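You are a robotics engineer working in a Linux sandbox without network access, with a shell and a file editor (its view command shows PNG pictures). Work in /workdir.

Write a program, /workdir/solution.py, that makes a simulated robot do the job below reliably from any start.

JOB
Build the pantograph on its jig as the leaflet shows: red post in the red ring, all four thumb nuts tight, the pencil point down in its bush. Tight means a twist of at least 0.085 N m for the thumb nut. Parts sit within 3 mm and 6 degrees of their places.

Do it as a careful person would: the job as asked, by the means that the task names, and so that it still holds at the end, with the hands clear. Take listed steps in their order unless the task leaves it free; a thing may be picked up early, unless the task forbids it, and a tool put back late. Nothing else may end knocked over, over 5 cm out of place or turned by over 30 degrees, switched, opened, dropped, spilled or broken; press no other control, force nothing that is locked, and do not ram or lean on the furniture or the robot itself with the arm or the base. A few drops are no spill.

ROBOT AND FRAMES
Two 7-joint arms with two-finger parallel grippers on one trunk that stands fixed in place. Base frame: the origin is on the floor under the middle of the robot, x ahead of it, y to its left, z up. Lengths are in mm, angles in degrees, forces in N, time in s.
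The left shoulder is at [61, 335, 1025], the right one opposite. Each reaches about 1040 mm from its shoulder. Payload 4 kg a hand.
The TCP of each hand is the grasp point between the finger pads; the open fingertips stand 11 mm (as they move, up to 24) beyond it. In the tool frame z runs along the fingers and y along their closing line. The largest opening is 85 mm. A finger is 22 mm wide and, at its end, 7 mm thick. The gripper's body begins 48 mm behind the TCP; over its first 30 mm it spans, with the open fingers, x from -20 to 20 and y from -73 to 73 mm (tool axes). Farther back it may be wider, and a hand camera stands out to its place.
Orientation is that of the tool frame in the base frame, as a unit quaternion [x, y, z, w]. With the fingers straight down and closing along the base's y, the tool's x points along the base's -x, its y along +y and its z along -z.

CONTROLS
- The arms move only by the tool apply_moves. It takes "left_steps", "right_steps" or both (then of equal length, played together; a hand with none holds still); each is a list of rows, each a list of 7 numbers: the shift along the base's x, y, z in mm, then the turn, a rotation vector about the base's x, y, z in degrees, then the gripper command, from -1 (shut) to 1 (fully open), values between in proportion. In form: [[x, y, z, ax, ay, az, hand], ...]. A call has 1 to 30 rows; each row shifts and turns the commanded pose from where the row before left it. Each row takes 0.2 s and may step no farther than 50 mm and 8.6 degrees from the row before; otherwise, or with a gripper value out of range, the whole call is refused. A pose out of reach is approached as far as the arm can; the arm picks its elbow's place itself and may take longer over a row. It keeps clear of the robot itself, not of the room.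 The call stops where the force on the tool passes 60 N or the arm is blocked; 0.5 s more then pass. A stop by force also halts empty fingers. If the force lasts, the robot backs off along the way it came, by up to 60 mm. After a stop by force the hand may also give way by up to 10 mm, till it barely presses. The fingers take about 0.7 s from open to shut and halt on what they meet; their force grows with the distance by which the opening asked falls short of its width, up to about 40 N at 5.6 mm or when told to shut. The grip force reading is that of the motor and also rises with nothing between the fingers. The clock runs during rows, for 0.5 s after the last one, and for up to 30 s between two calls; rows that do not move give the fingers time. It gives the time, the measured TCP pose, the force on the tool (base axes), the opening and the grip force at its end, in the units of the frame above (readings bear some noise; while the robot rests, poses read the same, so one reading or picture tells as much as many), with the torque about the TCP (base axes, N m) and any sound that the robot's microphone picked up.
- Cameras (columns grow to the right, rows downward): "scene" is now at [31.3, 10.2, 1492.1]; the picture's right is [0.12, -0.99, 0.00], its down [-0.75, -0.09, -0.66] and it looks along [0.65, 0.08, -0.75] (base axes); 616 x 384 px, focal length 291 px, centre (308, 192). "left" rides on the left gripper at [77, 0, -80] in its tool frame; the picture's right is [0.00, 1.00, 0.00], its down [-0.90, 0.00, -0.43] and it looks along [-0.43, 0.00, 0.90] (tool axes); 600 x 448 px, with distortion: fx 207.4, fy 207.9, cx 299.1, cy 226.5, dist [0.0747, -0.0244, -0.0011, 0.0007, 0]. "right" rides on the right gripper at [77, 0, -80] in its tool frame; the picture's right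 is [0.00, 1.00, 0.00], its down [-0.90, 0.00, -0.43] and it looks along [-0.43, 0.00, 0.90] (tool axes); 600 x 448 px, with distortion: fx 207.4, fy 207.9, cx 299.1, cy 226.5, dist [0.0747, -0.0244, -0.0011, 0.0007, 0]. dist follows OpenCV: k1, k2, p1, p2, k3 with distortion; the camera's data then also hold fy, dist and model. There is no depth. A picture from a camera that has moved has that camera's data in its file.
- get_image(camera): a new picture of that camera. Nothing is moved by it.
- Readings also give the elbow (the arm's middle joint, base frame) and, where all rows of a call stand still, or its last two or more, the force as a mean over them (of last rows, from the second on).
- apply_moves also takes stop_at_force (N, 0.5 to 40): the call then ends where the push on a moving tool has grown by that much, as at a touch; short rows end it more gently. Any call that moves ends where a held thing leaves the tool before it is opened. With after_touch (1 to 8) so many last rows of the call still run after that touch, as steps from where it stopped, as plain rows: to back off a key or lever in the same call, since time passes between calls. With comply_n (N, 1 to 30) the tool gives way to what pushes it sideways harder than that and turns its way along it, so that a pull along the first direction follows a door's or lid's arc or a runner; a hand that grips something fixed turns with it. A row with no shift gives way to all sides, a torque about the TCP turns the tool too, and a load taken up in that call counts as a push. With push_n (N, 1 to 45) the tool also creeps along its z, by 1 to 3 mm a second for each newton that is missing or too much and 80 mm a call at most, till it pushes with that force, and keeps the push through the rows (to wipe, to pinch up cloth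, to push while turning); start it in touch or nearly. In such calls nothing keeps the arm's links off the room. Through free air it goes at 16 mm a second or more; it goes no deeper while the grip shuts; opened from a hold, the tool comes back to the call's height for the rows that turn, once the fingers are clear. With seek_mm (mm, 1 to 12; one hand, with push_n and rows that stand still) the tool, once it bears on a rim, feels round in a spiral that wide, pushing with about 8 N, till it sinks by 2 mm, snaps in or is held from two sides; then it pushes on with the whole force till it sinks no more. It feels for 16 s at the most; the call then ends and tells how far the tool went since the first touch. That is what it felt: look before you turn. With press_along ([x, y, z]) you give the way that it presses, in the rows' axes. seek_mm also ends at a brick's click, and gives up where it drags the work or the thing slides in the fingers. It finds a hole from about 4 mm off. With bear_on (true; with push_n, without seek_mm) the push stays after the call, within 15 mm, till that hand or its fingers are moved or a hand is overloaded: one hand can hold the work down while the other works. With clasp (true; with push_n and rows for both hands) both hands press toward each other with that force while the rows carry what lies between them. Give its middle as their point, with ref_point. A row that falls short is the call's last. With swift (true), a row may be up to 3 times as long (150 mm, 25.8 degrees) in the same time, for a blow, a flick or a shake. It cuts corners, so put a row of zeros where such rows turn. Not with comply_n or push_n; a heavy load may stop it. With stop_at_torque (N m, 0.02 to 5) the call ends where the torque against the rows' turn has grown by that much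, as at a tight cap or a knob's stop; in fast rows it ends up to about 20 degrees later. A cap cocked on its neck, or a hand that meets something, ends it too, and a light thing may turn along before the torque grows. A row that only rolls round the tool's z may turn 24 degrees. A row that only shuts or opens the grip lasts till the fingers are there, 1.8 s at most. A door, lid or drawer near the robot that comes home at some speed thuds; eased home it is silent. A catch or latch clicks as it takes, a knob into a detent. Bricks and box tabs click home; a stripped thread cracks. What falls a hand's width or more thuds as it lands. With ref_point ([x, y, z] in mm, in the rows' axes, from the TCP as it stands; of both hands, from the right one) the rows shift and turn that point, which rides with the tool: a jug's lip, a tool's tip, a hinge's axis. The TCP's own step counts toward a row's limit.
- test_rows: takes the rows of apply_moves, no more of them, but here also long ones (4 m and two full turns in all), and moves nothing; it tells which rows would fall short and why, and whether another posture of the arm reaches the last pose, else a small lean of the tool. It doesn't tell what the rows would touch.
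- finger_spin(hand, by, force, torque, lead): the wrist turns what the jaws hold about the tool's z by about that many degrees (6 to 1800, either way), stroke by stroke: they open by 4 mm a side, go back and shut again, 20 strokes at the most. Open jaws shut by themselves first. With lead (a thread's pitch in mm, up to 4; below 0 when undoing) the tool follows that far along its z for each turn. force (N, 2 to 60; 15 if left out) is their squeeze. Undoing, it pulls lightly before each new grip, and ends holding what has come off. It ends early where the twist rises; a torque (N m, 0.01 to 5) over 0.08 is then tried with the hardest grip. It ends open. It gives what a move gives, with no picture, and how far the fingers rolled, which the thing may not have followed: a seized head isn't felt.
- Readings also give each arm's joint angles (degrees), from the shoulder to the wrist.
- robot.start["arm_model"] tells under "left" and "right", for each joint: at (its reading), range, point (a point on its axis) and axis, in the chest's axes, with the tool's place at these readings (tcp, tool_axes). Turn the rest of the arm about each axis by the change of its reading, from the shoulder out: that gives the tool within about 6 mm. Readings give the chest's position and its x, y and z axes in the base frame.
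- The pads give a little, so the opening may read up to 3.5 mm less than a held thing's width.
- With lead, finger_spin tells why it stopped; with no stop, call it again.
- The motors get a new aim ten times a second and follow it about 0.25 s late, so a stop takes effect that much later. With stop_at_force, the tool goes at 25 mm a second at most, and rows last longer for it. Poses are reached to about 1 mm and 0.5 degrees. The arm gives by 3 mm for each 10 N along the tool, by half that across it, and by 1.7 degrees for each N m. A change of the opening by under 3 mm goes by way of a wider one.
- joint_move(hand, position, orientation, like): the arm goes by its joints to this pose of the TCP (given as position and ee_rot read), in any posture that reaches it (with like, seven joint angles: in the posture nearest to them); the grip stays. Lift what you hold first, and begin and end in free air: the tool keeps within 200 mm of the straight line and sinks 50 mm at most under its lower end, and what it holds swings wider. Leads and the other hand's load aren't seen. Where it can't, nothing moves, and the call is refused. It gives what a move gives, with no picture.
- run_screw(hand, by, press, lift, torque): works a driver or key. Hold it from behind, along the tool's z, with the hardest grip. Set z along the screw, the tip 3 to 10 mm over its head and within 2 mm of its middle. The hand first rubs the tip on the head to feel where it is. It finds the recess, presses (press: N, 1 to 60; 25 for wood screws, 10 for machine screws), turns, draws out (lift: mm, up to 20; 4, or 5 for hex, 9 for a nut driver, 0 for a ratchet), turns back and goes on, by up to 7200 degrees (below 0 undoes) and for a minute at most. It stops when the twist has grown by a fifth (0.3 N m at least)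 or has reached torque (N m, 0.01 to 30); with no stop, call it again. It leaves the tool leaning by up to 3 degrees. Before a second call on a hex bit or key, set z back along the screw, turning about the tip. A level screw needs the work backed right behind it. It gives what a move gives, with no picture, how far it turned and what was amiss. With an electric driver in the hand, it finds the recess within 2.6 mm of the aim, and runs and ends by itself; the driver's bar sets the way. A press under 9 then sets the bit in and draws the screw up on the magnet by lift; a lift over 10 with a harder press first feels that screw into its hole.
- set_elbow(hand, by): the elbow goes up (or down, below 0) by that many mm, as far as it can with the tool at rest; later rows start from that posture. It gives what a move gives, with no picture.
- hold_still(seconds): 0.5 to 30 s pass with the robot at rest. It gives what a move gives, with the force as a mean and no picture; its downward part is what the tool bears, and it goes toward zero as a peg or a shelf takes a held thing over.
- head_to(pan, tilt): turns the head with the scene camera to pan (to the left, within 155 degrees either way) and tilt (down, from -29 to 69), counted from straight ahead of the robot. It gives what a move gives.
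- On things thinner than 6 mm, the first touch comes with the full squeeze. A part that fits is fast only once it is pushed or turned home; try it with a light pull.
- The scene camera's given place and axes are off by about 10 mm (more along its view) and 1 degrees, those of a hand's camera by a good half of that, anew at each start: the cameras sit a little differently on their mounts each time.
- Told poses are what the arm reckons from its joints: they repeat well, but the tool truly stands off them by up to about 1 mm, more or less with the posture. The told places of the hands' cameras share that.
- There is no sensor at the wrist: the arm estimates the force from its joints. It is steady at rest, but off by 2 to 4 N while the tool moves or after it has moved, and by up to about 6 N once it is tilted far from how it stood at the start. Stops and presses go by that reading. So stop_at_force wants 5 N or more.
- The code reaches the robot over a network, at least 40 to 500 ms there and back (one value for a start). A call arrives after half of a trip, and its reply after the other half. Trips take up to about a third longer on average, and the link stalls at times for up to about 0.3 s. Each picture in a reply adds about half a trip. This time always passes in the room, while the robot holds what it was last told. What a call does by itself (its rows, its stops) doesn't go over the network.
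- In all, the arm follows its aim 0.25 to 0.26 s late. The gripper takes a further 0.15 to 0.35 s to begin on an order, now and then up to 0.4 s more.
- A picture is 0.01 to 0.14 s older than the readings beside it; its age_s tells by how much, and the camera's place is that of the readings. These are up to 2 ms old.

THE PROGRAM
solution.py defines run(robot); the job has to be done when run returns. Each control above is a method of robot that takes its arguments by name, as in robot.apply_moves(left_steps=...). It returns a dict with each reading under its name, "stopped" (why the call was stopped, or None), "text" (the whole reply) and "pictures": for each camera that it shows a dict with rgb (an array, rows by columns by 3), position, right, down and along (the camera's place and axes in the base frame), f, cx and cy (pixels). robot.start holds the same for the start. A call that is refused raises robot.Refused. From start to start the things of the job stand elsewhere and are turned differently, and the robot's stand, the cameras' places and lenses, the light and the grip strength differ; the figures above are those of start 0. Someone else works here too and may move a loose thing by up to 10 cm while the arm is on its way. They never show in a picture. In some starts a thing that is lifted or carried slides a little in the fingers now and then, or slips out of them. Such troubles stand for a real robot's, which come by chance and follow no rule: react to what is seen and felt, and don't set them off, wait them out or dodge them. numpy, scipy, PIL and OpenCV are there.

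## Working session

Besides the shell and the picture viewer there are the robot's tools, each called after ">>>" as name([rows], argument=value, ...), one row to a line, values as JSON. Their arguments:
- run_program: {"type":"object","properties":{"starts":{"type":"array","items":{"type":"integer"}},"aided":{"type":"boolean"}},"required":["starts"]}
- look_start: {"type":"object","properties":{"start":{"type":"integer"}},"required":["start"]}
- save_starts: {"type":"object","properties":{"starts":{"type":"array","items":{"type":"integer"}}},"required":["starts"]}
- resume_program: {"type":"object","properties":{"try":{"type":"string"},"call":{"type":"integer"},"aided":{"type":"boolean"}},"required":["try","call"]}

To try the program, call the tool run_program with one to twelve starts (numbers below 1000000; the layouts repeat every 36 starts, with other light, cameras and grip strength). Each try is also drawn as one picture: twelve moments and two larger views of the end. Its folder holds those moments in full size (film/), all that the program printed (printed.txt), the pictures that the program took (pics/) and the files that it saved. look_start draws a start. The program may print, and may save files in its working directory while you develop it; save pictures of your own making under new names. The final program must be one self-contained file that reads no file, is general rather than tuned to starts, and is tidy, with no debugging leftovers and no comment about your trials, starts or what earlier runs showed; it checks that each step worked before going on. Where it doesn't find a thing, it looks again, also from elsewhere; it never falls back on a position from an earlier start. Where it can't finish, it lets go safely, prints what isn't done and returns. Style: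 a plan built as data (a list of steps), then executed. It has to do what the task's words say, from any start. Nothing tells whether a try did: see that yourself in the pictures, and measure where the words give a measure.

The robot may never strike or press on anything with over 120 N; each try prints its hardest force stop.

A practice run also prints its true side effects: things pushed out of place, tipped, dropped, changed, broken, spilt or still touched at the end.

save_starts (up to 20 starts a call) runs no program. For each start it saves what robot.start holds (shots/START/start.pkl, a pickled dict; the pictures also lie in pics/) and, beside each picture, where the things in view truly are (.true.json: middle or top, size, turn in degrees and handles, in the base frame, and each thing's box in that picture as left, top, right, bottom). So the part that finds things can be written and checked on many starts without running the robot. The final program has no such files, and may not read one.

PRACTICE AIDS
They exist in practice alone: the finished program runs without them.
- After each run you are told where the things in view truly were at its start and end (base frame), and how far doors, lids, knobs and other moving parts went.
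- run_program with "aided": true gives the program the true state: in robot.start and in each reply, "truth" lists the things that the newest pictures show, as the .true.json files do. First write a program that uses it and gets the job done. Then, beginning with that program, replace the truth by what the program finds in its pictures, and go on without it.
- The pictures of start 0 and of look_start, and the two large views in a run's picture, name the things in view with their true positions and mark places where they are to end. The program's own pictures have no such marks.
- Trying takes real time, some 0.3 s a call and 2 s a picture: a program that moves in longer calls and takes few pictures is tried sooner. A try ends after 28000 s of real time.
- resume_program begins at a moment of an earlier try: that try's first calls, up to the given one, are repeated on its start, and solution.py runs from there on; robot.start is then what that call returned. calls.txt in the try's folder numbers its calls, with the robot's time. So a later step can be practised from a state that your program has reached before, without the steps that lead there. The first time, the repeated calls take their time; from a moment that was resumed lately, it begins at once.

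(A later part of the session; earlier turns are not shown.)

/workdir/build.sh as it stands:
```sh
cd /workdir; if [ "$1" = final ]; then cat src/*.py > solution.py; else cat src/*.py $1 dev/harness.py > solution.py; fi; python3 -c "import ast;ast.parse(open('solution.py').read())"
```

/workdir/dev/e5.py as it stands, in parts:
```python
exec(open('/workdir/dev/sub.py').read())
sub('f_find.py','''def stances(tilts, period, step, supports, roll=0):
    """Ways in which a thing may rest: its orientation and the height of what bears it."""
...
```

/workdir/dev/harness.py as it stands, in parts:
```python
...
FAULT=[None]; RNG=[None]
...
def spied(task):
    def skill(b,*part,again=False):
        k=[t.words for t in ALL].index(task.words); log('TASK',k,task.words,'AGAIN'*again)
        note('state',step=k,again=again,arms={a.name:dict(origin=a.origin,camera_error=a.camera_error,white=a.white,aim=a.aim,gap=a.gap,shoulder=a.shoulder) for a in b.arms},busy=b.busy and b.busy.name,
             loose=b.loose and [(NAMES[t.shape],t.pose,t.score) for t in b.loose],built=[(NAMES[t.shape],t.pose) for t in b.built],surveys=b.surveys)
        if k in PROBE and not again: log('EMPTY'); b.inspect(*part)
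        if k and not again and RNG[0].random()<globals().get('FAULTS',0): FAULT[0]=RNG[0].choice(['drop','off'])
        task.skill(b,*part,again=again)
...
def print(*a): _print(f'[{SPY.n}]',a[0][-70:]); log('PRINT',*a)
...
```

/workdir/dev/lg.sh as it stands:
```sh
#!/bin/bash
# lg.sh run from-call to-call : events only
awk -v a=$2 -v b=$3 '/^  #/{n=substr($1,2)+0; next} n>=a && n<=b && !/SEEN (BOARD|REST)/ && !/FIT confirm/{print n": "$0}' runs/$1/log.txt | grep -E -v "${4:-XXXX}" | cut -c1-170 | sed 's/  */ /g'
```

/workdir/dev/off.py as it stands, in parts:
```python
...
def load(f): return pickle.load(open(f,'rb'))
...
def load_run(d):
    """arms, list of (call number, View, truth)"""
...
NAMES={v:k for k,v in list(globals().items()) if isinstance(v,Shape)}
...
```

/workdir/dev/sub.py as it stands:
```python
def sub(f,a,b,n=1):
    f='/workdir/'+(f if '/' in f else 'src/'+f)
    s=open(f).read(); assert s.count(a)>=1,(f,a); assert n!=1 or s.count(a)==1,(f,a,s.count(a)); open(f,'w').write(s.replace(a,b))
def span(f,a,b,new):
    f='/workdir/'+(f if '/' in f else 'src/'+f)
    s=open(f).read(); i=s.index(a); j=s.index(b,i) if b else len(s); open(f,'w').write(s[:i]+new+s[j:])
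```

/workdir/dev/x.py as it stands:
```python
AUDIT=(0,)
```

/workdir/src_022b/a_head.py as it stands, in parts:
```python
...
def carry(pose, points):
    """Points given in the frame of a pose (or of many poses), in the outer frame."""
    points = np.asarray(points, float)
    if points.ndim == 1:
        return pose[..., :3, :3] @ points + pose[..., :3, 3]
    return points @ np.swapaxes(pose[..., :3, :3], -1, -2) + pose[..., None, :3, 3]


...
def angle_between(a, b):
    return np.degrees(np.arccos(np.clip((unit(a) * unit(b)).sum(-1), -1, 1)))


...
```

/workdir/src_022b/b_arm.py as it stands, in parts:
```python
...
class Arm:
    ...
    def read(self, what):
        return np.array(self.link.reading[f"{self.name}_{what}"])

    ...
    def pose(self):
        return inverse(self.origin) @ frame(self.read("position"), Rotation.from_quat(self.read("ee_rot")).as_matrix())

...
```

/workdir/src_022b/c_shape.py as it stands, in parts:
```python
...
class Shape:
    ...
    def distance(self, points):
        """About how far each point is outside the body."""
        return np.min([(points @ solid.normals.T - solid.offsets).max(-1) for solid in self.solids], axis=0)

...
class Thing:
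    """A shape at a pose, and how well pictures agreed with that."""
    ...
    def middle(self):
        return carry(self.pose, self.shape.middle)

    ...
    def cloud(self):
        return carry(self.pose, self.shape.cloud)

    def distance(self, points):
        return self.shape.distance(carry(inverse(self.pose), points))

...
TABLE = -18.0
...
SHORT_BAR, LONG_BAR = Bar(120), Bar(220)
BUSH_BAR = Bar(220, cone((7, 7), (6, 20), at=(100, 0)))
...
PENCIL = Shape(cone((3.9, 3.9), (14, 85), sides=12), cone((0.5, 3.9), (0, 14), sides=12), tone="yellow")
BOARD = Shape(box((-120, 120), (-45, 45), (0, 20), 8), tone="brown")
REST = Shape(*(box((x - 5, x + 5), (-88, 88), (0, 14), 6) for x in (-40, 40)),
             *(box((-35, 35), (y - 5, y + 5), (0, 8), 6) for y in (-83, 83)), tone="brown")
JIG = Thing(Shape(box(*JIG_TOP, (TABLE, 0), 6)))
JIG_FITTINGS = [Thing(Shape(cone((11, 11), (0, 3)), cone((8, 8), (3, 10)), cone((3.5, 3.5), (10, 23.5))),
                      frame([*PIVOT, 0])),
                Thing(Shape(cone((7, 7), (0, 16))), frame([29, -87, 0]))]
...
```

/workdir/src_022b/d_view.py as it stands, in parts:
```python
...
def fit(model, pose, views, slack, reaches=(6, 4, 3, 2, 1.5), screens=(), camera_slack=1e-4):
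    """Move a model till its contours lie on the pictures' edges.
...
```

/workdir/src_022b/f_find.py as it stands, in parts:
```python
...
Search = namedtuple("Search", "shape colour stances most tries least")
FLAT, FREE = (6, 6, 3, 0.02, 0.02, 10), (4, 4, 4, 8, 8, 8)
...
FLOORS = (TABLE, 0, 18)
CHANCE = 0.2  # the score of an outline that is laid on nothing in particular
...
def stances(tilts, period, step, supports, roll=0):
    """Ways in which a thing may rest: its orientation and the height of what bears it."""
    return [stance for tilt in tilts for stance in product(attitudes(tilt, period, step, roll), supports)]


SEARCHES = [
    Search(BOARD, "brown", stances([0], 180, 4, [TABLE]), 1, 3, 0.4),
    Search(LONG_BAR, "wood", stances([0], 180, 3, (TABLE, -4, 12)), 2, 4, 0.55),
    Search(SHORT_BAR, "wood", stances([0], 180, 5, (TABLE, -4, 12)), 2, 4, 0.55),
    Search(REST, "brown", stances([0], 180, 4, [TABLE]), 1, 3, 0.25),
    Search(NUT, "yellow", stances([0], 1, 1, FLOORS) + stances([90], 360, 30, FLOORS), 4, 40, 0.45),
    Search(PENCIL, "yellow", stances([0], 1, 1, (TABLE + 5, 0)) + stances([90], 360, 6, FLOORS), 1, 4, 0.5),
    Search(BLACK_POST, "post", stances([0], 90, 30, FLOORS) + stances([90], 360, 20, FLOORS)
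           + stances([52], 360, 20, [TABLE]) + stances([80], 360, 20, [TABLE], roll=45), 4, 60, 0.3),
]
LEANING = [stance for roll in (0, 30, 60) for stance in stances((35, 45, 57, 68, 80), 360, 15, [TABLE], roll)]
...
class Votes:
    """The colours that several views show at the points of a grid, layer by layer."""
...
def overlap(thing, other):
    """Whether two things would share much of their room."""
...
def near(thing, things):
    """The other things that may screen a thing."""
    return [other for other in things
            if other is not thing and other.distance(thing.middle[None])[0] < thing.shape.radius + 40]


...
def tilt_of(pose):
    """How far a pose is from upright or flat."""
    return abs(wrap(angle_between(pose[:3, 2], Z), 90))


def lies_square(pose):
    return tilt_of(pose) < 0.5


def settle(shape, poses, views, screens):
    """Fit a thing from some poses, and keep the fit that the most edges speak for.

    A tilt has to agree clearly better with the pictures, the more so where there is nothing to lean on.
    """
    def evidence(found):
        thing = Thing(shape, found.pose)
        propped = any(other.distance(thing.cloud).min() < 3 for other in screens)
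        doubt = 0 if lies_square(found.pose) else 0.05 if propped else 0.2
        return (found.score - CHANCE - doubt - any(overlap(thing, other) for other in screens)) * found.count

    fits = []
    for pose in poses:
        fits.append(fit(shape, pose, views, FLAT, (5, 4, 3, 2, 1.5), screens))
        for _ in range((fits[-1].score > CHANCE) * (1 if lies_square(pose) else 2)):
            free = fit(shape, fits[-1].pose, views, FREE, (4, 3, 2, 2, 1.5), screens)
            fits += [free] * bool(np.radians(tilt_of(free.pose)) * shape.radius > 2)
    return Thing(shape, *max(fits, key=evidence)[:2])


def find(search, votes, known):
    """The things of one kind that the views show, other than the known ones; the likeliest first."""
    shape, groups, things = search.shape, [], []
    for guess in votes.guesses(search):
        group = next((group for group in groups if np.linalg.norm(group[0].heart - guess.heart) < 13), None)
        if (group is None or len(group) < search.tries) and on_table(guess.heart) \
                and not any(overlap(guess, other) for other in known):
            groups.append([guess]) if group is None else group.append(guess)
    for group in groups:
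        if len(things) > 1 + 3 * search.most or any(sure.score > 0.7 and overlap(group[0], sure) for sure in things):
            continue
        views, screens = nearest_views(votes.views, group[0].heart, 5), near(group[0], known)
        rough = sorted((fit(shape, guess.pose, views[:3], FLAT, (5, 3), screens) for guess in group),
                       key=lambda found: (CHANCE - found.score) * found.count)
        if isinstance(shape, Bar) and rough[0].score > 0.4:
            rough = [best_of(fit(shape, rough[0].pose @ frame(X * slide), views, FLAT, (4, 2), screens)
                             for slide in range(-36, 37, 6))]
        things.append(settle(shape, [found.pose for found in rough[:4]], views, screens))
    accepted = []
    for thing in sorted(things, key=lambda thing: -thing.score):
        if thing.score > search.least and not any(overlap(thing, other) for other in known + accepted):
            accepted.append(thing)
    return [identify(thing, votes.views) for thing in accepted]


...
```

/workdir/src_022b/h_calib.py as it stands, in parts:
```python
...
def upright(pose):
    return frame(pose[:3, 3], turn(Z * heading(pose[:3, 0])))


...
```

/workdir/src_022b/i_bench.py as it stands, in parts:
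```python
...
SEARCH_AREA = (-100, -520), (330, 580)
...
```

```bash
cd /workdir && cat > dev/y17.py <<'E'
exec(open('dev/off.py').read())
for d in sorted(sum((glob.glob(f'runs/{p}_*') for p in sys.argv[1:]),[])):
    r=load(d+'/rec.pkl'); done=set()
    if not r.get('extra'): continue
    org=r['extra']['right'][0]
    for n,k,sv in r['notes']:
        if k!='survey': continue
        th=[Thing(globals()[s],p,q) for s,p,q in sv['things']]; allt=[JIG,*JIG_FITTINGS,*th,*[Thing(globals()[s],p) for s,p in sv['built']]]
        for t in th:
            key=(NAMES[t.shape],tuple((t.middle/8).round()))
            if lies_square(t.pose) or key in done: continue
            done.add(key); c=t.cloud; sc=near(t,allt); P=carry(org,t.middle)
            T=[q for k2,kw,L in r['rec'][max(0,n-25):n] if k2=='get_image' for q in L.get('truth') or [] if np.linalg.norm(q['centre']-P)<9]
            f=lambda pts:min([o.distance(pts).min() for o in sc]+[99])
            print(d[5:8],d[-2:],n,NAMES[t.shape],t.middle.round(),'tilt %.0f'%angle_between(t.pose[:3,2],Z),'true',T and round(T[-1]['tilt']),'sc %.2f'%t.score,'old %.1f new %.1f'%(f(c),f(c[c[:,2]>c[:,2].min()+5])))
E
python3 dev/y17.py 020 021 022 023
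```

```text
020 60 59 PENCIL [ 193. -209.   30.] tilt 3 true 3 sc 0.90 old -10.0 new -7.5
020 61 77 PENCIL [ 191. -209.   29.] tilt 4 true 3 sc 0.63 old -9.1 new -9.1
020 62 80 PENCIL [ 183. -213.   29.] tilt 3 true 3 sc 0.71 old -9.2 new -8.2
020 63 67 PENCIL [ 183. -210.   31.] tilt 3 true 3 sc 0.81 old -9.7 new -7.0
020 63 391 NUT [100. -44.  29.] tilt 109 true 0 sc 0.53 old -2.9 new 0.6
020 64 70 PENCIL [ 194. -209.   30.] tilt 3 true 3 sc 0.92 old -9.8 new -7.7
020 65 66 PENCIL [ 188. -205.   30.] tilt 3 true 3 sc 0.84 old -9.9 new -7.2
020 66 69 PENCIL [ 194. -209.   30.] tilt 3 true 3 sc 0.86 old -10.0 new -7.3
020 67 63 PENCIL [ 194. -209.   30.] tilt 3 true 3 sc 0.91 old -9.9 new -7.5
020 68 69 PENCIL [ 194. -209.   30.] tilt 3 true 3 sc 0.89 old -10.0 new -7.2
020 69 68 NUT [ 143. -176.   13.] tilt 25 true 0 sc 0.75 old 2.8 new 7.8
020 69 68 PENCIL [ 189. -209.   29.] tilt 3 true 3 sc 0.71 old -9.0 new -8.4
020 70 67 PENCIL [ 195. -210.   30.] tilt 3 true 3 sc 0.66 old -9.4 new -8.0
020 71 64 PENCIL [ 194. -209.   30.] tilt 3 true 3 sc 0.81 old -9.8 new -7.6
021 63 60 PENCIL [ 183. -210.   30.] tilt 3 true 3 sc 0.88 old -10.0 new -7.4
021 66 69 PENCIL [ 194. -209.   31.] tilt 3 true 3 sc 0.91 old -9.8 new -7.1
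021 66 111 RED_POST [-44. -95. -11.] tilt 80 true 90 sc 0.49 old 1.7 new 1.7
021 66 163 NUT [ 145. -182.   13.] tilt 23 true 0 sc 0.78 old 3.1 new 8.2
021 66 241 BLACK_POST [147. 332.   1.] tilt 96 true [] sc 0.41 old -0.1 new -0.1
021 70 83 PENCIL [ 196. -207.   30.] tilt 4 true 3 sc 0.83 old -10.0 new -7.3
021 70 234 PENCIL [ 196. -207.   30.] tilt 4 true 3 sc 0.77 old -9.9 new -7.5
021 70 325 NUT [  97. -182.   10.] tilt 10 true 0 sc 0.79 old 1.3 new 6.4
021 70 439 LONG_BAR [100. 288.   1.] tilt 21 true 31 sc 0.77 old -2.0 new 3.6
021 70 553 NUT [  47. -183.   10.] tilt 12 true 0 sc 0.82 old 1.0 new 6.0
021 72 85 PENCIL [ 186. -228.   30.] tilt 4 true 3 sc 0.87 old -9.5 new -7.9
021 72 577 NUT [ 67. -75.  37.] tilt 16 true 27 sc 0.81 old 6.1 new 6.1
021 73 67 PENCIL [ 194. -209.   30.] tilt 3 true 3 sc 0.79 old -9.6 new -7.8
021 74 61 PENCIL [ 194. -209.   30.] tilt 3 true 3 sc 0.88 old -10.0 new -7.2
021 77 74 PENCIL [ 193. -210.   30.] tilt 4 true 3 sc 0.88 old -9.5 new -7.9
021 79 68 PENCIL [ 190. -226.   30.] tilt 3 true 3 sc 0.88 old -10.0 new -7.3
021 82 84 PENCIL [ 195. -207.   30.] tilt 3 true 3 sc 0.87 old -9.9 new -7.1
021 82 341 REST [101. 297. -11.] tilt 1 true 0 sc 0.47 old -0.2 new -0.2
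021 83 79 PENCIL [ 192. -215.   31.] tilt 4 true 3 sc 0.90 old -9.7 new -7.0
022 66 68 PENCIL [ 194. -209.   30.] tilt 3 true 3 sc 0.94 old -9.9 new -7.5
022 66 68 RED_POST [-44. -95. -11.] tilt 96 true 90 sc 0.63 old 1.6 new 2.1
022 75 69 PENCIL [ 185. -217.   30.] tilt 3 true 3 sc 0.94 old -9.8 new -7.6
022 75 69 BLACK_POST [  78. -148.   -2.] tilt 41 true 48 sc 0.64 old 0.2 new 0.2
022 78 77 PENCIL [ 194. -209.   30.] tilt 3 true 3 sc 0.93 old -10.0 new -7.3
022 81 66 BOARD [  94. -207.   -8.] tilt 1 true 0 sc 0.76 old 3.5 new 9.1
022 81 66 PENCIL [ 193. -208.   31.] tilt 3 true 3 sc 0.92 old -9.8 new -7.0
022 81 66 RED_POST [  82. -140.   -5.] tilt 57 true 57 sc 0.70 old -0.7 new -0.7
022 84 70 PENCIL [ 194. -208.   30.] tilt 3 true 3 sc 0.91 old -9.6 new -7.8
022 85 70 PENCIL [ 187. -220.   30.] tilt 3 true 3 sc 0.92 old -10.0 new -7.3
022 86 61 PENCIL [ 193. -209.   31.] tilt 3 true 3 sc 0.91 old -9.6 new -6.9
022 86 105 RED_POST [ 1.  8. 12.] tilt 37 true 37 sc 1.00 old -7.0 new -1.9
022 90 68 PENCIL [ 212. -255.   32.] tilt 3 true 3 sc 0.94 old -9.4 new -5.2
022 91 70 PENCIL [ 214. -252.   30.] tilt 3 true 3 sc 0.94 old -10.0 new -7.5
022 91 636 PENCIL [ 214. -252.   32.] tilt 3 true 3 sc 0.92 old -9.3 new -5.3
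022 92 70 PENCIL [ 193. -208.   30.] tilt 3 true 3 sc 0.94 old -9.8 new -7.6
022 93 59 PENCIL [ 193. -208.   30.] tilt 3 true 3 sc 0.94 old -9.9 new -7.5
022 94 66 PENCIL [ 189. -210.   30.] tilt 3 true 3 sc 0.93 old -10.0 new -7.4
023 81 67 PENCIL [ 193. -208.   30.] tilt 3 true 3 sc 0.93 old -9.8 new -7.6
023 81 67 RED_POST [  82. -141.   -5.] tilt 56 true 57 sc 0.70 old -0.5 new -0.5
023 81 116 NUT [  -6. -182.   10.] tilt 16 true 0 sc 0.82 old 0.1 new 5.1
023 84 71 PENCIL [ 194. -209.   30.] tilt 3 true 3 sc 0.91 old -9.7 new -7.7
023 84 105 NUT [  -5. -182.   12.] tilt 21 true 0 sc 0.78 old 2.2 new 7.3
023 91 80 PENCIL [ 214. -252.   30.] tilt 3 true 3 sc 0.93 old -10.0 new -7.4
023 93 59 PENCIL [ 193. -208.   30.] tilt 3 true 3 sc 0.94 old -9.7 new -7.7
```

```bash
cd /workdir && cat > /tmp/e.py <<'E'
exec(open('/workdir/dev/sub.py').read())
span('f_find.py','def settle(','def find(','''def settle(shape, poses, views, screens):
    """Fit a thing from some poses, and keep the fit that the most edges speak for.

    A tilt has to agree clearly better with the pictures, the more so where there is nothing to lean on.
    """
    def evidence(found):
        thing = Thing(shape, found.pose)
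        flank = thing.cloud[thing.cloud[:, 2] > thing.cloud[:, 2].min() + 5]
        propped = any(other.distance(flank).min() < 3 for other in screens)
        doubt = 0 if lies_square(found.pose) else 0.05 if propped else 0.2
        return (found.score - CHANCE - doubt - any(overlap(thing, other) for other in screens)) * found.count

    fit_flat, fits = partial(fit, shape, views=views, slack=FLAT, reaches=(5, 4, 3, 2, 1.5), screens=screens), []
    for pose in poses:
        fits.append(fit_flat(pose))
        for _ in range((fits[-1].score > CHANCE) * (1 if lies_square(pose) else 2)):
            free = fit(shape, fits[-1].pose, views, FREE, (4, 3, 2, 2, 1.5), screens)
            fits += [free] * bool(np.radians(tilt_of(free.pose)) * shape.radius > 2)
    best = max(fits, key=evidence)
    if 1 < angle_between(best.pose[:3, 2], Z) < 45:
        best = max(best, fit_flat(upright(best.pose)), key=evidence)
    return Thing(shape, best.pose, best.score)


''')
E
python3 /tmp/e.py; cat > dev/y18.py <<'E'
"""re-find nuts in logged surveys"""
exec(open('dev/off.py').read())
for a in sys.argv[1:]:
    d,n1=a.split(':'); d='runs/'+d; n1=int(n1); A,V=load_run(d); r=load(d+'/rec.pkl')
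    S0=[n for n,k,o in r['notes'] if k=='survey0' and n<n1]; sv=[o for n,k,o in r['notes'] if k=='survey' and n==n1][0]
    far=[v for v in V if S0[-1]<v.n<=n1][:10]
    if len(S0)==1: far=[v for h in A for v in [v for v in V[1:] if v.arm is A[h]][:6]]+far
    th=[Thing(globals()[s],p) for s,p,_ in sv['things']]
    known=[JIG,*JIG_FITTINGS,*[u for u in th if u.shape in(BOARD,REST,LONG_BAR,SHORT_BAR,BUSH_BAR)],*[Thing(globals()[s],p) for s,p in sv['built']]]
    print(a,[(t.middle.round().tolist(),round(angle_between(t.pose[:3,2],Z)),round(float(t.score),2)) for t in find(SEARCHES[4],Votes(far,*SEARCH_AREA),known)[:4]],flush=True)
E
python3 dev/y18.py 020_start69:68 021_start66:163 021_start70:325 021_start70:553 021_start72:577 023_start81:116 023_start84:105
```

```text
020_start69:68 [([43.0, -165.0, 8.0], 0, 0.77), ([93.0, -171.0, 8.0], 0, 0.75), ([143.0, -176.0, 8.0], 0, 0.74), ([-6.0, -161.0, 13.0], 0, 0.66)]
021_start66:163 [([145.0, -182.0, 8.0], 0, 0.8), ([96.0, -182.0, 9.0], 0, 0.75), ([-4.0, -182.0, 8.0], 0, 0.75), ([46.0, -182.0, 9.0], 0, 0.73)]
021_start70:325 [([97.0, -182.0, 9.0], 0, 0.65), ([147.0, -182.0, 9.0], 0, 0.65), ([47.0, -182.0, 9.0], 0, 0.64), ([-3.0, -182.0, 9.0], 0, 0.59)]
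021_start70:553 [([97.0, -182.0, 9.0], 0, 0.61), ([47.0, -181.0, 12.0], 0, 0.57), ([-4.0, -182.0, 10.0], 0, 0.57), ([147.0, -183.0, 11.0], 0, 0.57)]
021_start72:577 [([136.0, -203.0, 8.0], 0, 0.8), ([148.0, -132.0, 19.0], 0, 0.67), ([36.0, -205.0, 9.0], 0, 0.67), ([69.0, -74.0, 38.0], 90, 0.52)]
023_start81:116 [([144.0, -182.0, 9.0], 0, 0.74), ([94.0, -182.0, 9.0], 0, 0.72), ([44.0, -182.0, 10.0], 0, 0.67), ([-6.0, -182.0, 9.0], 0, 0.64)]
023_start84:105 [([145.0, -182.0, 8.0], 0, 0.81), ([95.0, -182.0, 9.0], 0, 0.75), ([-5.0, -182.0, 8.0], 0, 0.72), ([45.0, -182.0, 9.0], 0, 0.66)]
```

```bash
cd /workdir && python3 - <<'E'
exec(open('/workdir/dev/sub.py').read())
sub('dev/harness.py',"RNG[0].random()<globals().get('FAULTS',0): FAULT[0]=RNG[0].choice(['drop','off'])","RNG[0].random()<globals().get('FAULTS',[0]*14)[k]: FAULT[0]=RNG[0].choice(['drop','off'],p=[.8,.2])")
E
echo 'FAULTS=[0]+[.12]*8+[.4]*4+[.7]' > dev/x.py; bash build.sh dev/x.py
```

```text
(no output)
```

>>> run_program(starts=[37,40,43,47,50,53], aided=true)

```text
start 37: the program ran to its end; ended at 1549 s after 567 calls; force stops 0; side effects: none; picture: runs/024_start37/film.png
truly, at the start (base frame, mm): black post middle [743.0, -263.0, 758.0], turned -20.0 degrees; black post middle [614.0, -241.0, 758.0], turned 36.0 degrees; black post middle [616.0, -68.0, 758.0], turned 150.0 degrees; red tracer post middle [690.0, -207.0, 742.0], turned -20.0 degrees; plain long bar middle [704.0, 366.0, 752.0], turned 175.0 degrees; short bar middle [700.0, 320.0, 752.0], turned 175.0 degrees; short bar middle [697.0, 274.0, 752.0], turned 175.0 degrees; long bar with bush middle [716.0, 411.0, 759.0], turned 175.0 degrees; short yellow pencil middle [793.0, -138.0, 782.0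], turned -90.0 degrees; thumb nut middle [594.0, -111.0, 761.0], turned -90.0 degrees; thumb nut middle [644.0, -111.0, 761.0], turned -90.0 degrees; thumb nut middle [744.0, -111.0, 761.0], turned -90.0 degrees; fittings board middle [694.0, -136.0, 748.0], turned -90.0 degrees
truly, at the end (base frame, mm): black post middle [769.0, 71.0, 762.0], turned 87.0 degrees; black post middle [684.0, 18.0, 762.0], turned 87.0 degrees; plain long bar middle [685.0, 124.0, 766.0], turned 148.0 degrees; short bar middle [642.0, 98.0, 772.0], turned -148.0 degrees; short bar middle [642.0, 44.0, 766.0], turned 148.0 degrees; long bar with bush middle [685.0, 19.0, 779.0], turned -148.0 degrees; short yellow pencil middle [599.0, -34.0, 795.0], turned -70.0 degrees; thumb nut middle [684.0, 124.0, 782.0], turned -62.0 degrees; thumb nut middle [769.0, 71.0, 782.0], turned -78.0 degrees; thumb nut middle [600.0, 71.0, 782.0], turned -78.0 degrees; thumb nut middle [684.0, 18.0, 782.0], turned -78.0 degrees; bar rest middle [702.0, 343.0, 742.0], turned -95.0 degrees
[158] d the far post: the plain long bar is not rightly between the fingers.
[214]  and the right post: the short bar is not rightly between the fingers.
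[255] t and the left post: the short bar is not rightly between the fingers.
[567] The pantograph is built.

start 40: the program ran to its end; ended at 1845 s after 745 calls; force stops 0; side effects: none; picture: runs/024_start40/film.png
truly, at the start (base frame, mm): black post middle [555.0, -279.0, 758.0], turned -3.0 degrees; black post middle [666.0, -252.0, 758.0], turned -7.0 degrees; black post middle [704.0, -226.0, 758.0], turned 40.0 degrees; red tracer post middle [758.0, -260.0, 742.0], turned -169.0 degrees; plain long bar middle [615.0, 362.0, 752.0], turned -167.0 degrees; short bar middle [625.0, 317.0, 752.0], turned -167.0 degrees; short bar middle [636.0, 272.0, 752.0], turned -167.0 degrees; long bar with bush middle [612.0, 409.0, 759.0], turned -167.0 degrees; short yellow pencil middle [723.0, -138.0, 782.0], turned -90.0 degrees; thumb nut middle [524.0, -111.0, 761.0], turned -90.0 degrees; thumb nut middle [574.0, -111.0, 761.0], turned -90.0 degrees; thumb nut middle [624.0, -111.0, 761.0], turned -90.0 degrees; thumb nut middle [674.0, -111.0, 761.0], turned -90.0 degrees; fittings board middle [624.0, -136.0, 748.0], turned -90.0 degrees; bar rest middle [620.0, 340.0, 742.0], turned -77.0 degrees
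truly, at the end (base frame, mm): black post middle [614.0, 124.0, 762.0], turned -3.0 degrees; black post middle [699.0, 71.0, 762.0], turned -3.0 degrees; black post middle [614.0, 18.0, 762.0], turned -93.0 degrees; red tracer post middle [529.0, 71.0, 762.0], turned -3.0 degrees; plain long bar middle [613.0, 124.0, 766.0], turned 148.0 degrees; short bar middle [571.0, 44.0, 766.0], turned 148.0 degrees; short bar middle [571.0, 98.0, 772.0], turned -148.0 degrees; long bar with bush middle [614.0, 19.0, 779.0], turned -148.0 degrees; short yellow pencil middle [615.0, -63.0, 739.0], turned 91.0 degrees; thumb nut middle [529.0, 71.0, 782.0], turned -81.0 degrees; thumb nut middle [614.0, 124.0, 782.0], turned -63.0 degrees; thumb nut middle [699.0, 71.0, 782.0], turned 95.0 degrees; thumb nut middle [614.0, 18.0, 782.0], turned -78.0 degrees; bar rest middle [620.0, 340.0, 742.0], turned -77.0 degrees; fittings board middle [624.0, -136.0, 748.0], turned -90.0 degrees
[256] ht on the ring post: the thumb nut is not rightly between the fingers.
[446] ght on the far post: the thumb nut is not rightly between the fingers.
[546] n the bush, point down: the pencil is not rightly between the fingers.
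[574] e pencil in the bush, point down: there is no room to grip the pencil.
[601] e pencil in the bush, point down: there is no room to grip the pencil.
[634] n the bush, point down: the pencil is not rightly between the fingers.
[661] e pencil in the bush, point down: there is no room to grip the pencil.
[688] e pencil in the bush, point down: there is no room to grip the pencil.
[715] e pencil in the bush, point down: there is no room to grip the pencil.
[742] e pencil in the bush, point down: there is no room to grip the pencil.
[745] Not done: set the pencil in the bush, point down.

start 43: the program ran to its end; ended at 1980 s after 730 calls; force stops 0; side effects: none; picture: runs/024_start43/film.png
truly, at the start (base frame, mm): black post middle [557.0, 128.0, 758.0], turned -161.0 degrees; black post middle [756.0, -199.0, 758.0], turned -94.0 degrees; black post middle [657.0, -166.0, 758.0], turned 123.0 degrees; red tracer post middle [557.0, -146.0, 742.0], turned 124.0 degrees; plain long bar middle [698.0, 455.0, 752.0], turned -169.0 degrees; short bar middle [707.0, 409.0, 752.0], turned -169.0 degrees; short bar middle [717.0, 364.0, 752.0], turned -169.0 degrees; long bar with bush middle [697.0, 501.0, 759.0], turned -169.0 degrees; short yellow pencil middle [789.0, -84.0, 782.0], turned -96.0 degrees; thumb nut middle [594.0, -37.0, 761.0], turned -96.0 degrees; thumb nut middle [643.0, -42.0, 761.0], turned -96.0 degrees; thumb nut middle [693.0, -47.0, 761.0], turned -96.0 degrees; thumb nut middle [743.0, -52.0, 761.0], turned -96.0 degrees; bar rest middle [703.0, 432.0, 742.0], turned -79.0 degrees; fittings board middle [691.0, -72.0, 748.0], turned -96.0 degrees
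truly, at the end (base frame, mm): black post middle [769.0, 142.0, 762.0], turned 177.0 degrees; black post middle [684.0, 89.0, 762.0], turned -93.0 degrees; plain long bar middle [684.0, 196.0, 766.0], turned 148.0 degrees; short bar middle [642.0, 116.0, 766.0], turned 148.0 degrees; short bar middle [642.0, 169.0, 772.0], turned -148.0 degrees; long bar with bush middle [685.0, 90.0, 779.0], turned -148.0 degrees; short yellow pencil middle [599.0, 36.0, 795.0], turned -76.0 degrees; thumb nut middle [600.0, 142.0, 782.0], turned -86.0 degrees; thumb nut middle [769.0, 142.0, 782.0], turned 88.0 degrees; thumb nut middle [684.0, 195.0, 782.0], turned -85.0 degrees; thumb nut middle [684.0, 89.0, 782.0], turned -76.0 degrees; bar rest middle [703.0, 432.0, 742.0], turned -79.0 degrees
[218] ht on the ring post: the thumb nut is not rightly between the fingers.
[308] ht on the left post: the thumb nut is not rightly between the fingers.
[409] t on the right post: the thumb nut is not rightly between the fingers.
[553] mb nut tight on the far post: the thumb nut does not sit in its place.
[730] The pantograph is built.

start 47: the program ran to its end; ended at 1914 s after 814 calls; force stops 0; side effects: none; picture: runs/024_start47/film.png
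truly, at the start (base frame, mm): black post middle [600.0, -216.0, 758.0], turned 64.0 degrees; black post middle [679.0, -290.0, 758.0], turned -152.0 degrees; black post middle [571.0, -67.0, 758.0], turned 124.0 degrees; red tracer post middle [736.0, -236.0, 742.0], turned -164.0 degrees; plain long bar middle [685.0, 370.0, 752.0], turned 178.0 degrees; short bar middle [684.0, 324.0, 752.0], turned 178.0 degrees; short bar middle [682.0, 278.0, 752.0], turned 178.0 degrees; long bar with bush middle [695.0, 416.0, 759.0], turned 178.0 degrees; short yellow pencil middle [790.0, -144.0, 782.0], turned -91.0 degrees; thumb nut middle [591.0, -115.0, 761.0], turned -91.0 degrees; thumb nut middle [641.0, -115.0, 761.0], turned -91.0 degrees; thumb nut middle [691.0, -116.0, 761.0], turned -91.0 degrees; thumb nut middle [741.0, -117.0, 761.0], turned -91.0 degrees; fittings board middle [691.0, -141.0, 748.0], turned -91.0 degrees; bar rest middle [685.0, 347.0, 742.0], turned -92.0 degrees; leaflet middle [919.0, 106.0, 868.0], turned -90.0 degrees
truly, at the end (base frame, mm): black post middle [684.0, 124.0, 762.0], turned 177.0 degrees; plain long bar middle [685.0, 124.0, 766.0], turned 148.0 degrees; short bar middle [642.0, 45.0, 766.0], turned 148.0 degrees; short bar middle [641.0, 98.0, 772.0], turned -148.0 degrees; long bar with bush middle [684.0, 18.0, 779.0], turned -148.0 degrees; bar rest middle [685.0, 347.0, 742.0], turned -92.0 degrees
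[106]  in the far pocket: the black post is not rightly between the fingers.
[339] ht on the left post: the thumb nut is not rightly between the fingers.
[452] t on the right post: the thumb nut is not rightly between the fingers.
[686] n the bush, point down: the pencil is not rightly between the fingers.
[714] set the pencil in the bush, point down: no loose pencil is to be seen.
[743] set the pencil in the bush, point down: no loose pencil is to be seen.
[770] set the pencil in the bush, point down: no loose pencil is to be seen.
[814] The pantograph is built.

start 50: the program ran to its end; ended at 1912 s after 703 calls; force stops 0; side effects: none; picture: runs/024_start50/film.png
truly, at the start (base frame, mm): black post middle [565.0, -3.0, 758.0], turned -87.0 degrees; black post middle [649.0, -272.0, 758.0], turned -116.0 degrees; black post middle [559.0, -60.0, 758.0], turned -68.0 degrees; red tracer post middle [703.0, -213.0, 742.0], turned 50.0 degrees; plain long bar middle [679.0, 365.0, 752.0], turned -170.0 degrees; short bar middle [686.0, 319.0, 752.0], turned -170.0 degrees; short bar middle [694.0, 274.0, 752.0], turned -170.0 degrees; long bar with bush middle [679.0, 412.0, 759.0], turned -170.0 degrees; short yellow pencil middle [793.0, -138.0, 782.0], turned -90.0 degrees; thumb nut middle [594.0, -111.0, 761.0], turned -90.0 degrees; thumb nut middle [644.0, -111.0, 761.0], turned -90.0 degrees; thumb nut middle [694.0, -111.0, 761.0], turned -90.0 degrees; thumb nut middle [744.0, -111.0, 761.0], turned -90.0 degrees; fittings board middle [694.0, -136.0, 748.0], turned -90.0 degrees; bar rest middle [682.0, 342.0, 742.0], turned -80.0 degrees
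truly, at the end (base frame, mm): black post middle [769.0, 71.0, 762.0], turned -93.0 degrees; black post middle [684.0, 18.0, 762.0], turned -93.0 degrees; black post middle [684.0, 124.0, 762.0], turned -93.0 degrees; red tracer post middle [600.0, 71.0, 762.0], turned 177.0 degrees; plain long bar middle [684.0, 125.0, 766.0], turned 148.0 degrees; short bar middle [642.0, 45.0, 766.0], turned 148.0 degrees; short bar middle [641.0, 98.0, 772.0], turned -148.0 degrees; long bar with bush middle [685.0, 19.0, 779.0], turned -148.0 degrees; thumb nut middle [769.0, 71.0, 782.0], turned 9.0 degrees; thumb nut middle [684.0, 124.0, 782.0], turned -64.0 degrees; thumb nut middle [600.0, 71.0, 782.0], turned -77.0 degrees; thumb nut middle [684.0, 18.0, 782.0], turned -107.0 degrees; bar rest middle [682.0, 342.0, 742.0], turned -80.0 degrees
[274] ht on the left post: the thumb nut is not rightly between the fingers.
[379]  nut tight on the right post: the thumb nut does not sit in its place.
[500] ght on the far post: the thumb nut is not rightly between the fingers.
[648] n the bush, point down: the pencil is not rightly between the fingers.
[703] The pantograph is built.

start 53: the program ran to its end; ended at 1476 s after 610 calls; force stops 0; side effects: none; picture: runs/024_start53/film.png
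truly, at the start (base frame, mm): black post middle [682.0, -239.0, 758.0], turned 111.0 degrees; black post middle [734.0, -249.0, 758.0], turned 121.0 degrees; black post middle [508.0, 248.0, 758.0], turned -4.0 degrees; red tracer post middle [764.0, -155.0, 742.0], turned -64.0 degrees; plain long bar middle [623.0, 362.0, 752.0], turned 177.0 degrees; short bar middle [621.0, 316.0, 752.0], turned 177.0 degrees; short bar middle [618.0, 270.0, 752.0], turned 177.0 degrees; long bar with bush middle [634.0, 408.0, 759.0], turned 177.0 degrees; short yellow pencil middle [723.0, -138.0, 782.0], turned -90.0 degrees; thumb nut middle [524.0, -111.0, 761.0], turned -90.0 degrees; thumb nut middle [574.0, -111.0, 761.0], turned -90.0 degrees; thumb nut middle [624.0, -111.0, 761.0], turned -90.0 degrees; thumb nut middle [674.0, -111.0, 761.0], turned -90.0 degrees; fittings board middle [624.0, -136.0, 748.0], turned -90.0 degrees; bar rest middle [622.0, 339.0, 742.0], turned -93.0 degrees
truly, at the end (base frame, mm): black post middle [614.0, 124.0, 762.0], turned 87.0 degrees; plain long bar middle [614.0, 124.0, 766.0], turned 148.0 degrees; short bar middle [571.0, 45.0, 766.0], turned 147.0 degrees; short bar middle [571.0, 98.0, 772.0], turned -148.0 degrees; long bar with bush middle [613.0, 17.0, 779.0], turned -147.0 degrees; short yellow pencil middle [529.0, -36.0, 795.0], turned -46.0 degrees; thumb nut middle [529.0, 71.0, 782.0], turned -75.0 degrees; thumb nut middle [614.0, 124.0, 782.0], turned -61.0 degrees; thumb nut middle [698.0, 71.0, 782.0], turned -62.0 degrees; thumb nut middle [613.0, 18.0, 782.0], turned -77.0 degrees; bar rest middle [622.0, 339.0, 742.0], turned -93.0 degrees; fittings board middle [624.0, -136.0, 748.0], turned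 -90.0 degrees
[470] ght on the far post: the thumb nut is not rightly between the fingers.
[563] n the bush, point down: the pencil is not rightly between the fingers.
[610] The pantograph is built.
```

```bash
cd /workdir; bash dev/lg.sh 024_start40 535 665 'SEEN (LONG|SHORT|BUSH|BLACK|RED)|TWIST|BEFORE|TASK' | cut -c1-150; echo; bash dev/lg.sh 024_start47 675 814 'SEEN (LONG|SHORT|BUSH|BLACK|RED)|TWIST|BEFORE|TASK|felt' | cut -c1-150; ls runs/024_start47/film
```

```text
540: felt False [ 192.42 -211.35 76.95]
541: PUT PENCIL 0.94 [ 193.8 -209. 30.4] tilt 3 right cost 0.0 w7.8 final True tool [ 192.39 -211.4 76.9 ] -> [ 0. -106. 89.07] lean 3>0
541: FAULT drop at row 9 of 15
546: PRINT Trying to set the pencil in the bush, point down: the pencil is not rightly between the fingers.
553: OFFSET PENCIL False fit 0.29 None
553: SURVEY
574: SEEN PENCIL 0.76 [ 86.8 -135.1 -14.1] tilt 90
574: PRINT Trying to set the pencil in the bush, point down: there is no room to grip the pencil.
580: OFFSET PENCIL False fit 0.23 None
580: SURVEY
601: SEEN PENCIL 0.80 [ 86.6 -134.9 -14.1] tilt 90
601: PRINT Trying to set the pencil in the bush, point down: there is no room to grip the pencil.
607: OFFSET PENCIL False fit 0.28 None
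607: SURVEY
628: SEEN PENCIL 0.62 [ 86.6 -132.4 3.3] tilt 90
628: PICK PENCIL 0.62 [ 86.6 -132.4 3.3] tilt 90 left cost 10.7 w7.8 final False tool [ 109.08 -132.51 24.89] -> [ 75.44 126.49 25.47] lean 0>0
633: felt False [ 111.09 -134.24 24.94]
634: PRINT Trying to set the pencil in the bush, point down: the pencil is not rightly between the fingers.
640: OFFSET PENCIL False fit 0.24 None
640: SURVEY
661: SEEN PENCIL 0.78 [ 87. -134.7 -14.1] tilt 90
661: PRINT Trying to set the pencil in the bush, point down: there is no room to grip the pencil.

681: PUT PENCIL 0.96 [ 190.2 -216. 29.4] tilt 4 right cost 0.3 w7.8 final True tool [ 185.12 -219.56 75.15] -> [ -3. -107.73 88.53] lean 18>15
681: FAULT drop at row 2 of 13
686: PRINT Trying to set the pencil in the bush, point down: the pencil is not rightly between the fingers.
693: OFFSET PENCIL False fit 0.26 None
693: SURVEY
714: PRINT Trying to set the pencil in the bush, point down: no loose pencil is to be seen.
721: OFFSET PENCIL False fit 0.27 None
721: SURVEY
743: PRINT Trying to set the pencil in the bush, point down: no loose pencil is to be seen.
749: OFFSET PENCIL False fit 0.32 None
749: SURVEY
770: PRINT Trying to set the pencil in the bush, point down: no loose pencil is to be seen.
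776: OFFSET PENCIL False fit 0.27 None
776: SURVEY
797: SEEN PENCIL 0.88 [ 185.5 -220.5 28.1] tilt 15
797: PICK PENCIL 0.88 [ 185.5 -220.5 28.1] tilt 15 right cost 0.1 w7.8 final True tool [ 175.16 -229.25 77.85] -> [ 0. -106. 94.07] lean 15>0
803: PUT PENCIL 0.88 [ 186.6 -219.4 28.1] tilt 15 right cost 0.1 w7.8 final True tool [ 177.05 -229.1 77.85] -> [ 0. -106. 94.07] lean 15>0
813: OFFSET PENCIL True fit 0.75 [ 1.08 0.27 0.27 0.95 -1.81 0.26]
814: PRINT The pantograph is built.
00_0s.png
01_47s.png
02_100s.png
03_179s.png
04_253s.png
05_429s.png
06_592s.png
07_948s.png
08_1118s.png
09_1336s.png
10_1662s.png
11_1914s.png
```

View /workdir/runs/024_start47/film.png

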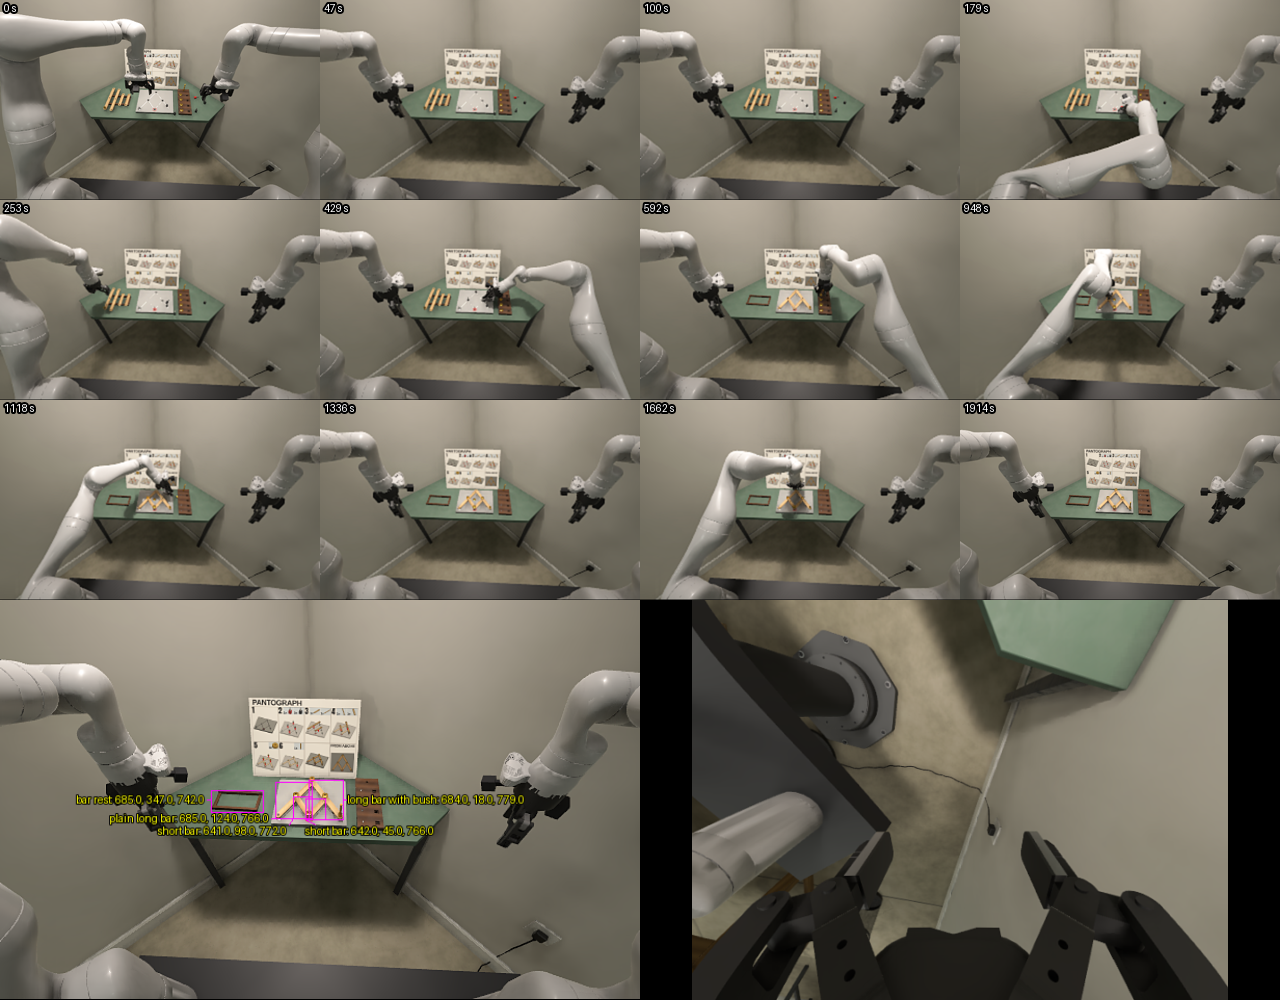

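```bash
cd /workdir && cat dev/slips.py | head -20; grep -l "left the tool" runs/0*/log.txt | while read f; do grep -n "left the tool" $f | grep "^[0-9]*:  #" | while read l; do n=${l%%:*}; ctx=$(head -$n $f | grep -E "^(PUT|PICK|SCREW|FAULT)" | tail -1 | cut -c1-22); echo "$(dirname $f | cut -c6-) $ctx $(echo $l | grep -o '#[0-9]*') $(echo $l | grep -o 'row [0-9]*')"; done; done | grep -v -E "SCREW|FAULT" | head -40
```

```text
"""deviation of the held thing (truth) from where the program thinks it is, at the hover picture of each put; tool frame"""
exec(open('dev/off.py').read())
for d in sys.argv[1:]:
    A,V=load_run(d); r=load(d+'/rec.pkl'); out=[]
    for n,k,o in r['notes']:
        if k!='put': continue
        v=next((v for v in V if v.n>n),None)
        if v is None or v.n>n+7 or not v.truth: continue
        S=globals()[o['shape']]; W=v.arm.origin@v.tool; P=W@inverse(o['hold']); c=carry(P,S.middle)
        word={'RED_POST':'red','BLACK_POST':'black','NUT':'nut','PENCIL':'pencil'}.get(o['shape'],' bar')
        T=[t for t in v.truth if word in t['name']]
        if not T: continue
        t=min(T,key=lambda t:np.linalg.norm(t['centre']-c)); e=(t['centre']-c)
        dt=t['tilt']-angle_between(P[:3,2],Z); dy=wrap(t['yaw']-heading(P[:3,0]),90) if 'BAR' in o['shape'] else 0
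        if np.linalg.norm(e)>2.2 or abs(dt)>2.5 or abs(dy)>1.5: out.append(f'\n    {v.n}:{o["shape"]} base {e.round(1)} tool {(e@W[:3,:3]).round(1)} dtilt {dt:.0f} dyaw {dy:.0f} lean {angle_between(W[:3,2],-Z):.0f} final {o["final"]} w {v.gap}')
    print(d,*out)
017_start51 PUT NUT 0.71 [  -6.1 - #266 row 7
019_start51 PUT BUSH_BAR 0.93 [ 48 #271 row 24
022_start91 PUT NUT 0.78 [  72.2 - #240 row 9
022_start93 PUT NUT 0.80 [  93.2 - #1264 row 9
```

```bash
cd /workdir && cat > /tmp/e.py <<'E'
exec(open('/workdir/dev/sub.py').read())
sub('f_find.py','''    Search(PENCIL, "yellow", stances([0], 1, 1, (TABLE + 5, 0)) + stances([90], 360, 6, FLOORS), 1, 4, 0.5),
''','''    Search(PENCIL, "yellow", stances([0], 1, 1, (TABLE + 5, 0)) + stances([90], 360, 6, FLOORS)
           + stances([8, 16, 25, 35], 360, 15, [TABLE + 5]) + stances([66, 78, 102, 114], 360, 8, (TABLE, 0)),
           1, 6, 0.5),
''')
E
python3 /tmp/e.py; sed -e 's/SEARCHES\[4\]/SEARCHES[5]/' -e 's/    print(a,/    t0=time.time(); print(a,/' -e 's/,flush=True)/,round(time.time()-t0),flush=True)/' dev/y18.py > dev/y19.py; python3 dev/y19.py 024_start47:714 024_start47:743 024_start47:770 024_start40:574 024_start40:628 021_start70:325 023_start84:105 020_start69:68; bash dev/lg.sh 024_start50 648 703 | grep SEEN;  bash dev/lg.sh 024_start53 563 610 | grep SEEN
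```

```text
024_start47:714 [([186.0, -220.0, 29.0], 17, 0.89)] 9
024_start47:743 [([186.0, -220.0, 30.0], 17, 0.86)] 8
024_start47:770 [([186.0, -220.0, 29.0], 17, 0.89)] 8
024_start40:574 [([87.0, -135.0, -13.0], 90, 0.76)] 10
024_start40:628 [([87.0, -134.0, -12.0], 90, 0.58)] 12
021_start70:325 [([195.0, -209.0, 32.0], 3, 0.9)] 8
023_start84:105 [([194.0, -209.0, 30.0], 3, 0.94)] 7
020_start69:68 [([189.0, -208.0, 30.0], 3, 0.9)] 13
683: SEEN PENCIL 0.95 [ 191.8 -221.2 30.7] tilt 27
591: SEEN PENCIL 0.91 [ 61.2 -166.6 9.9] tilt 63
```

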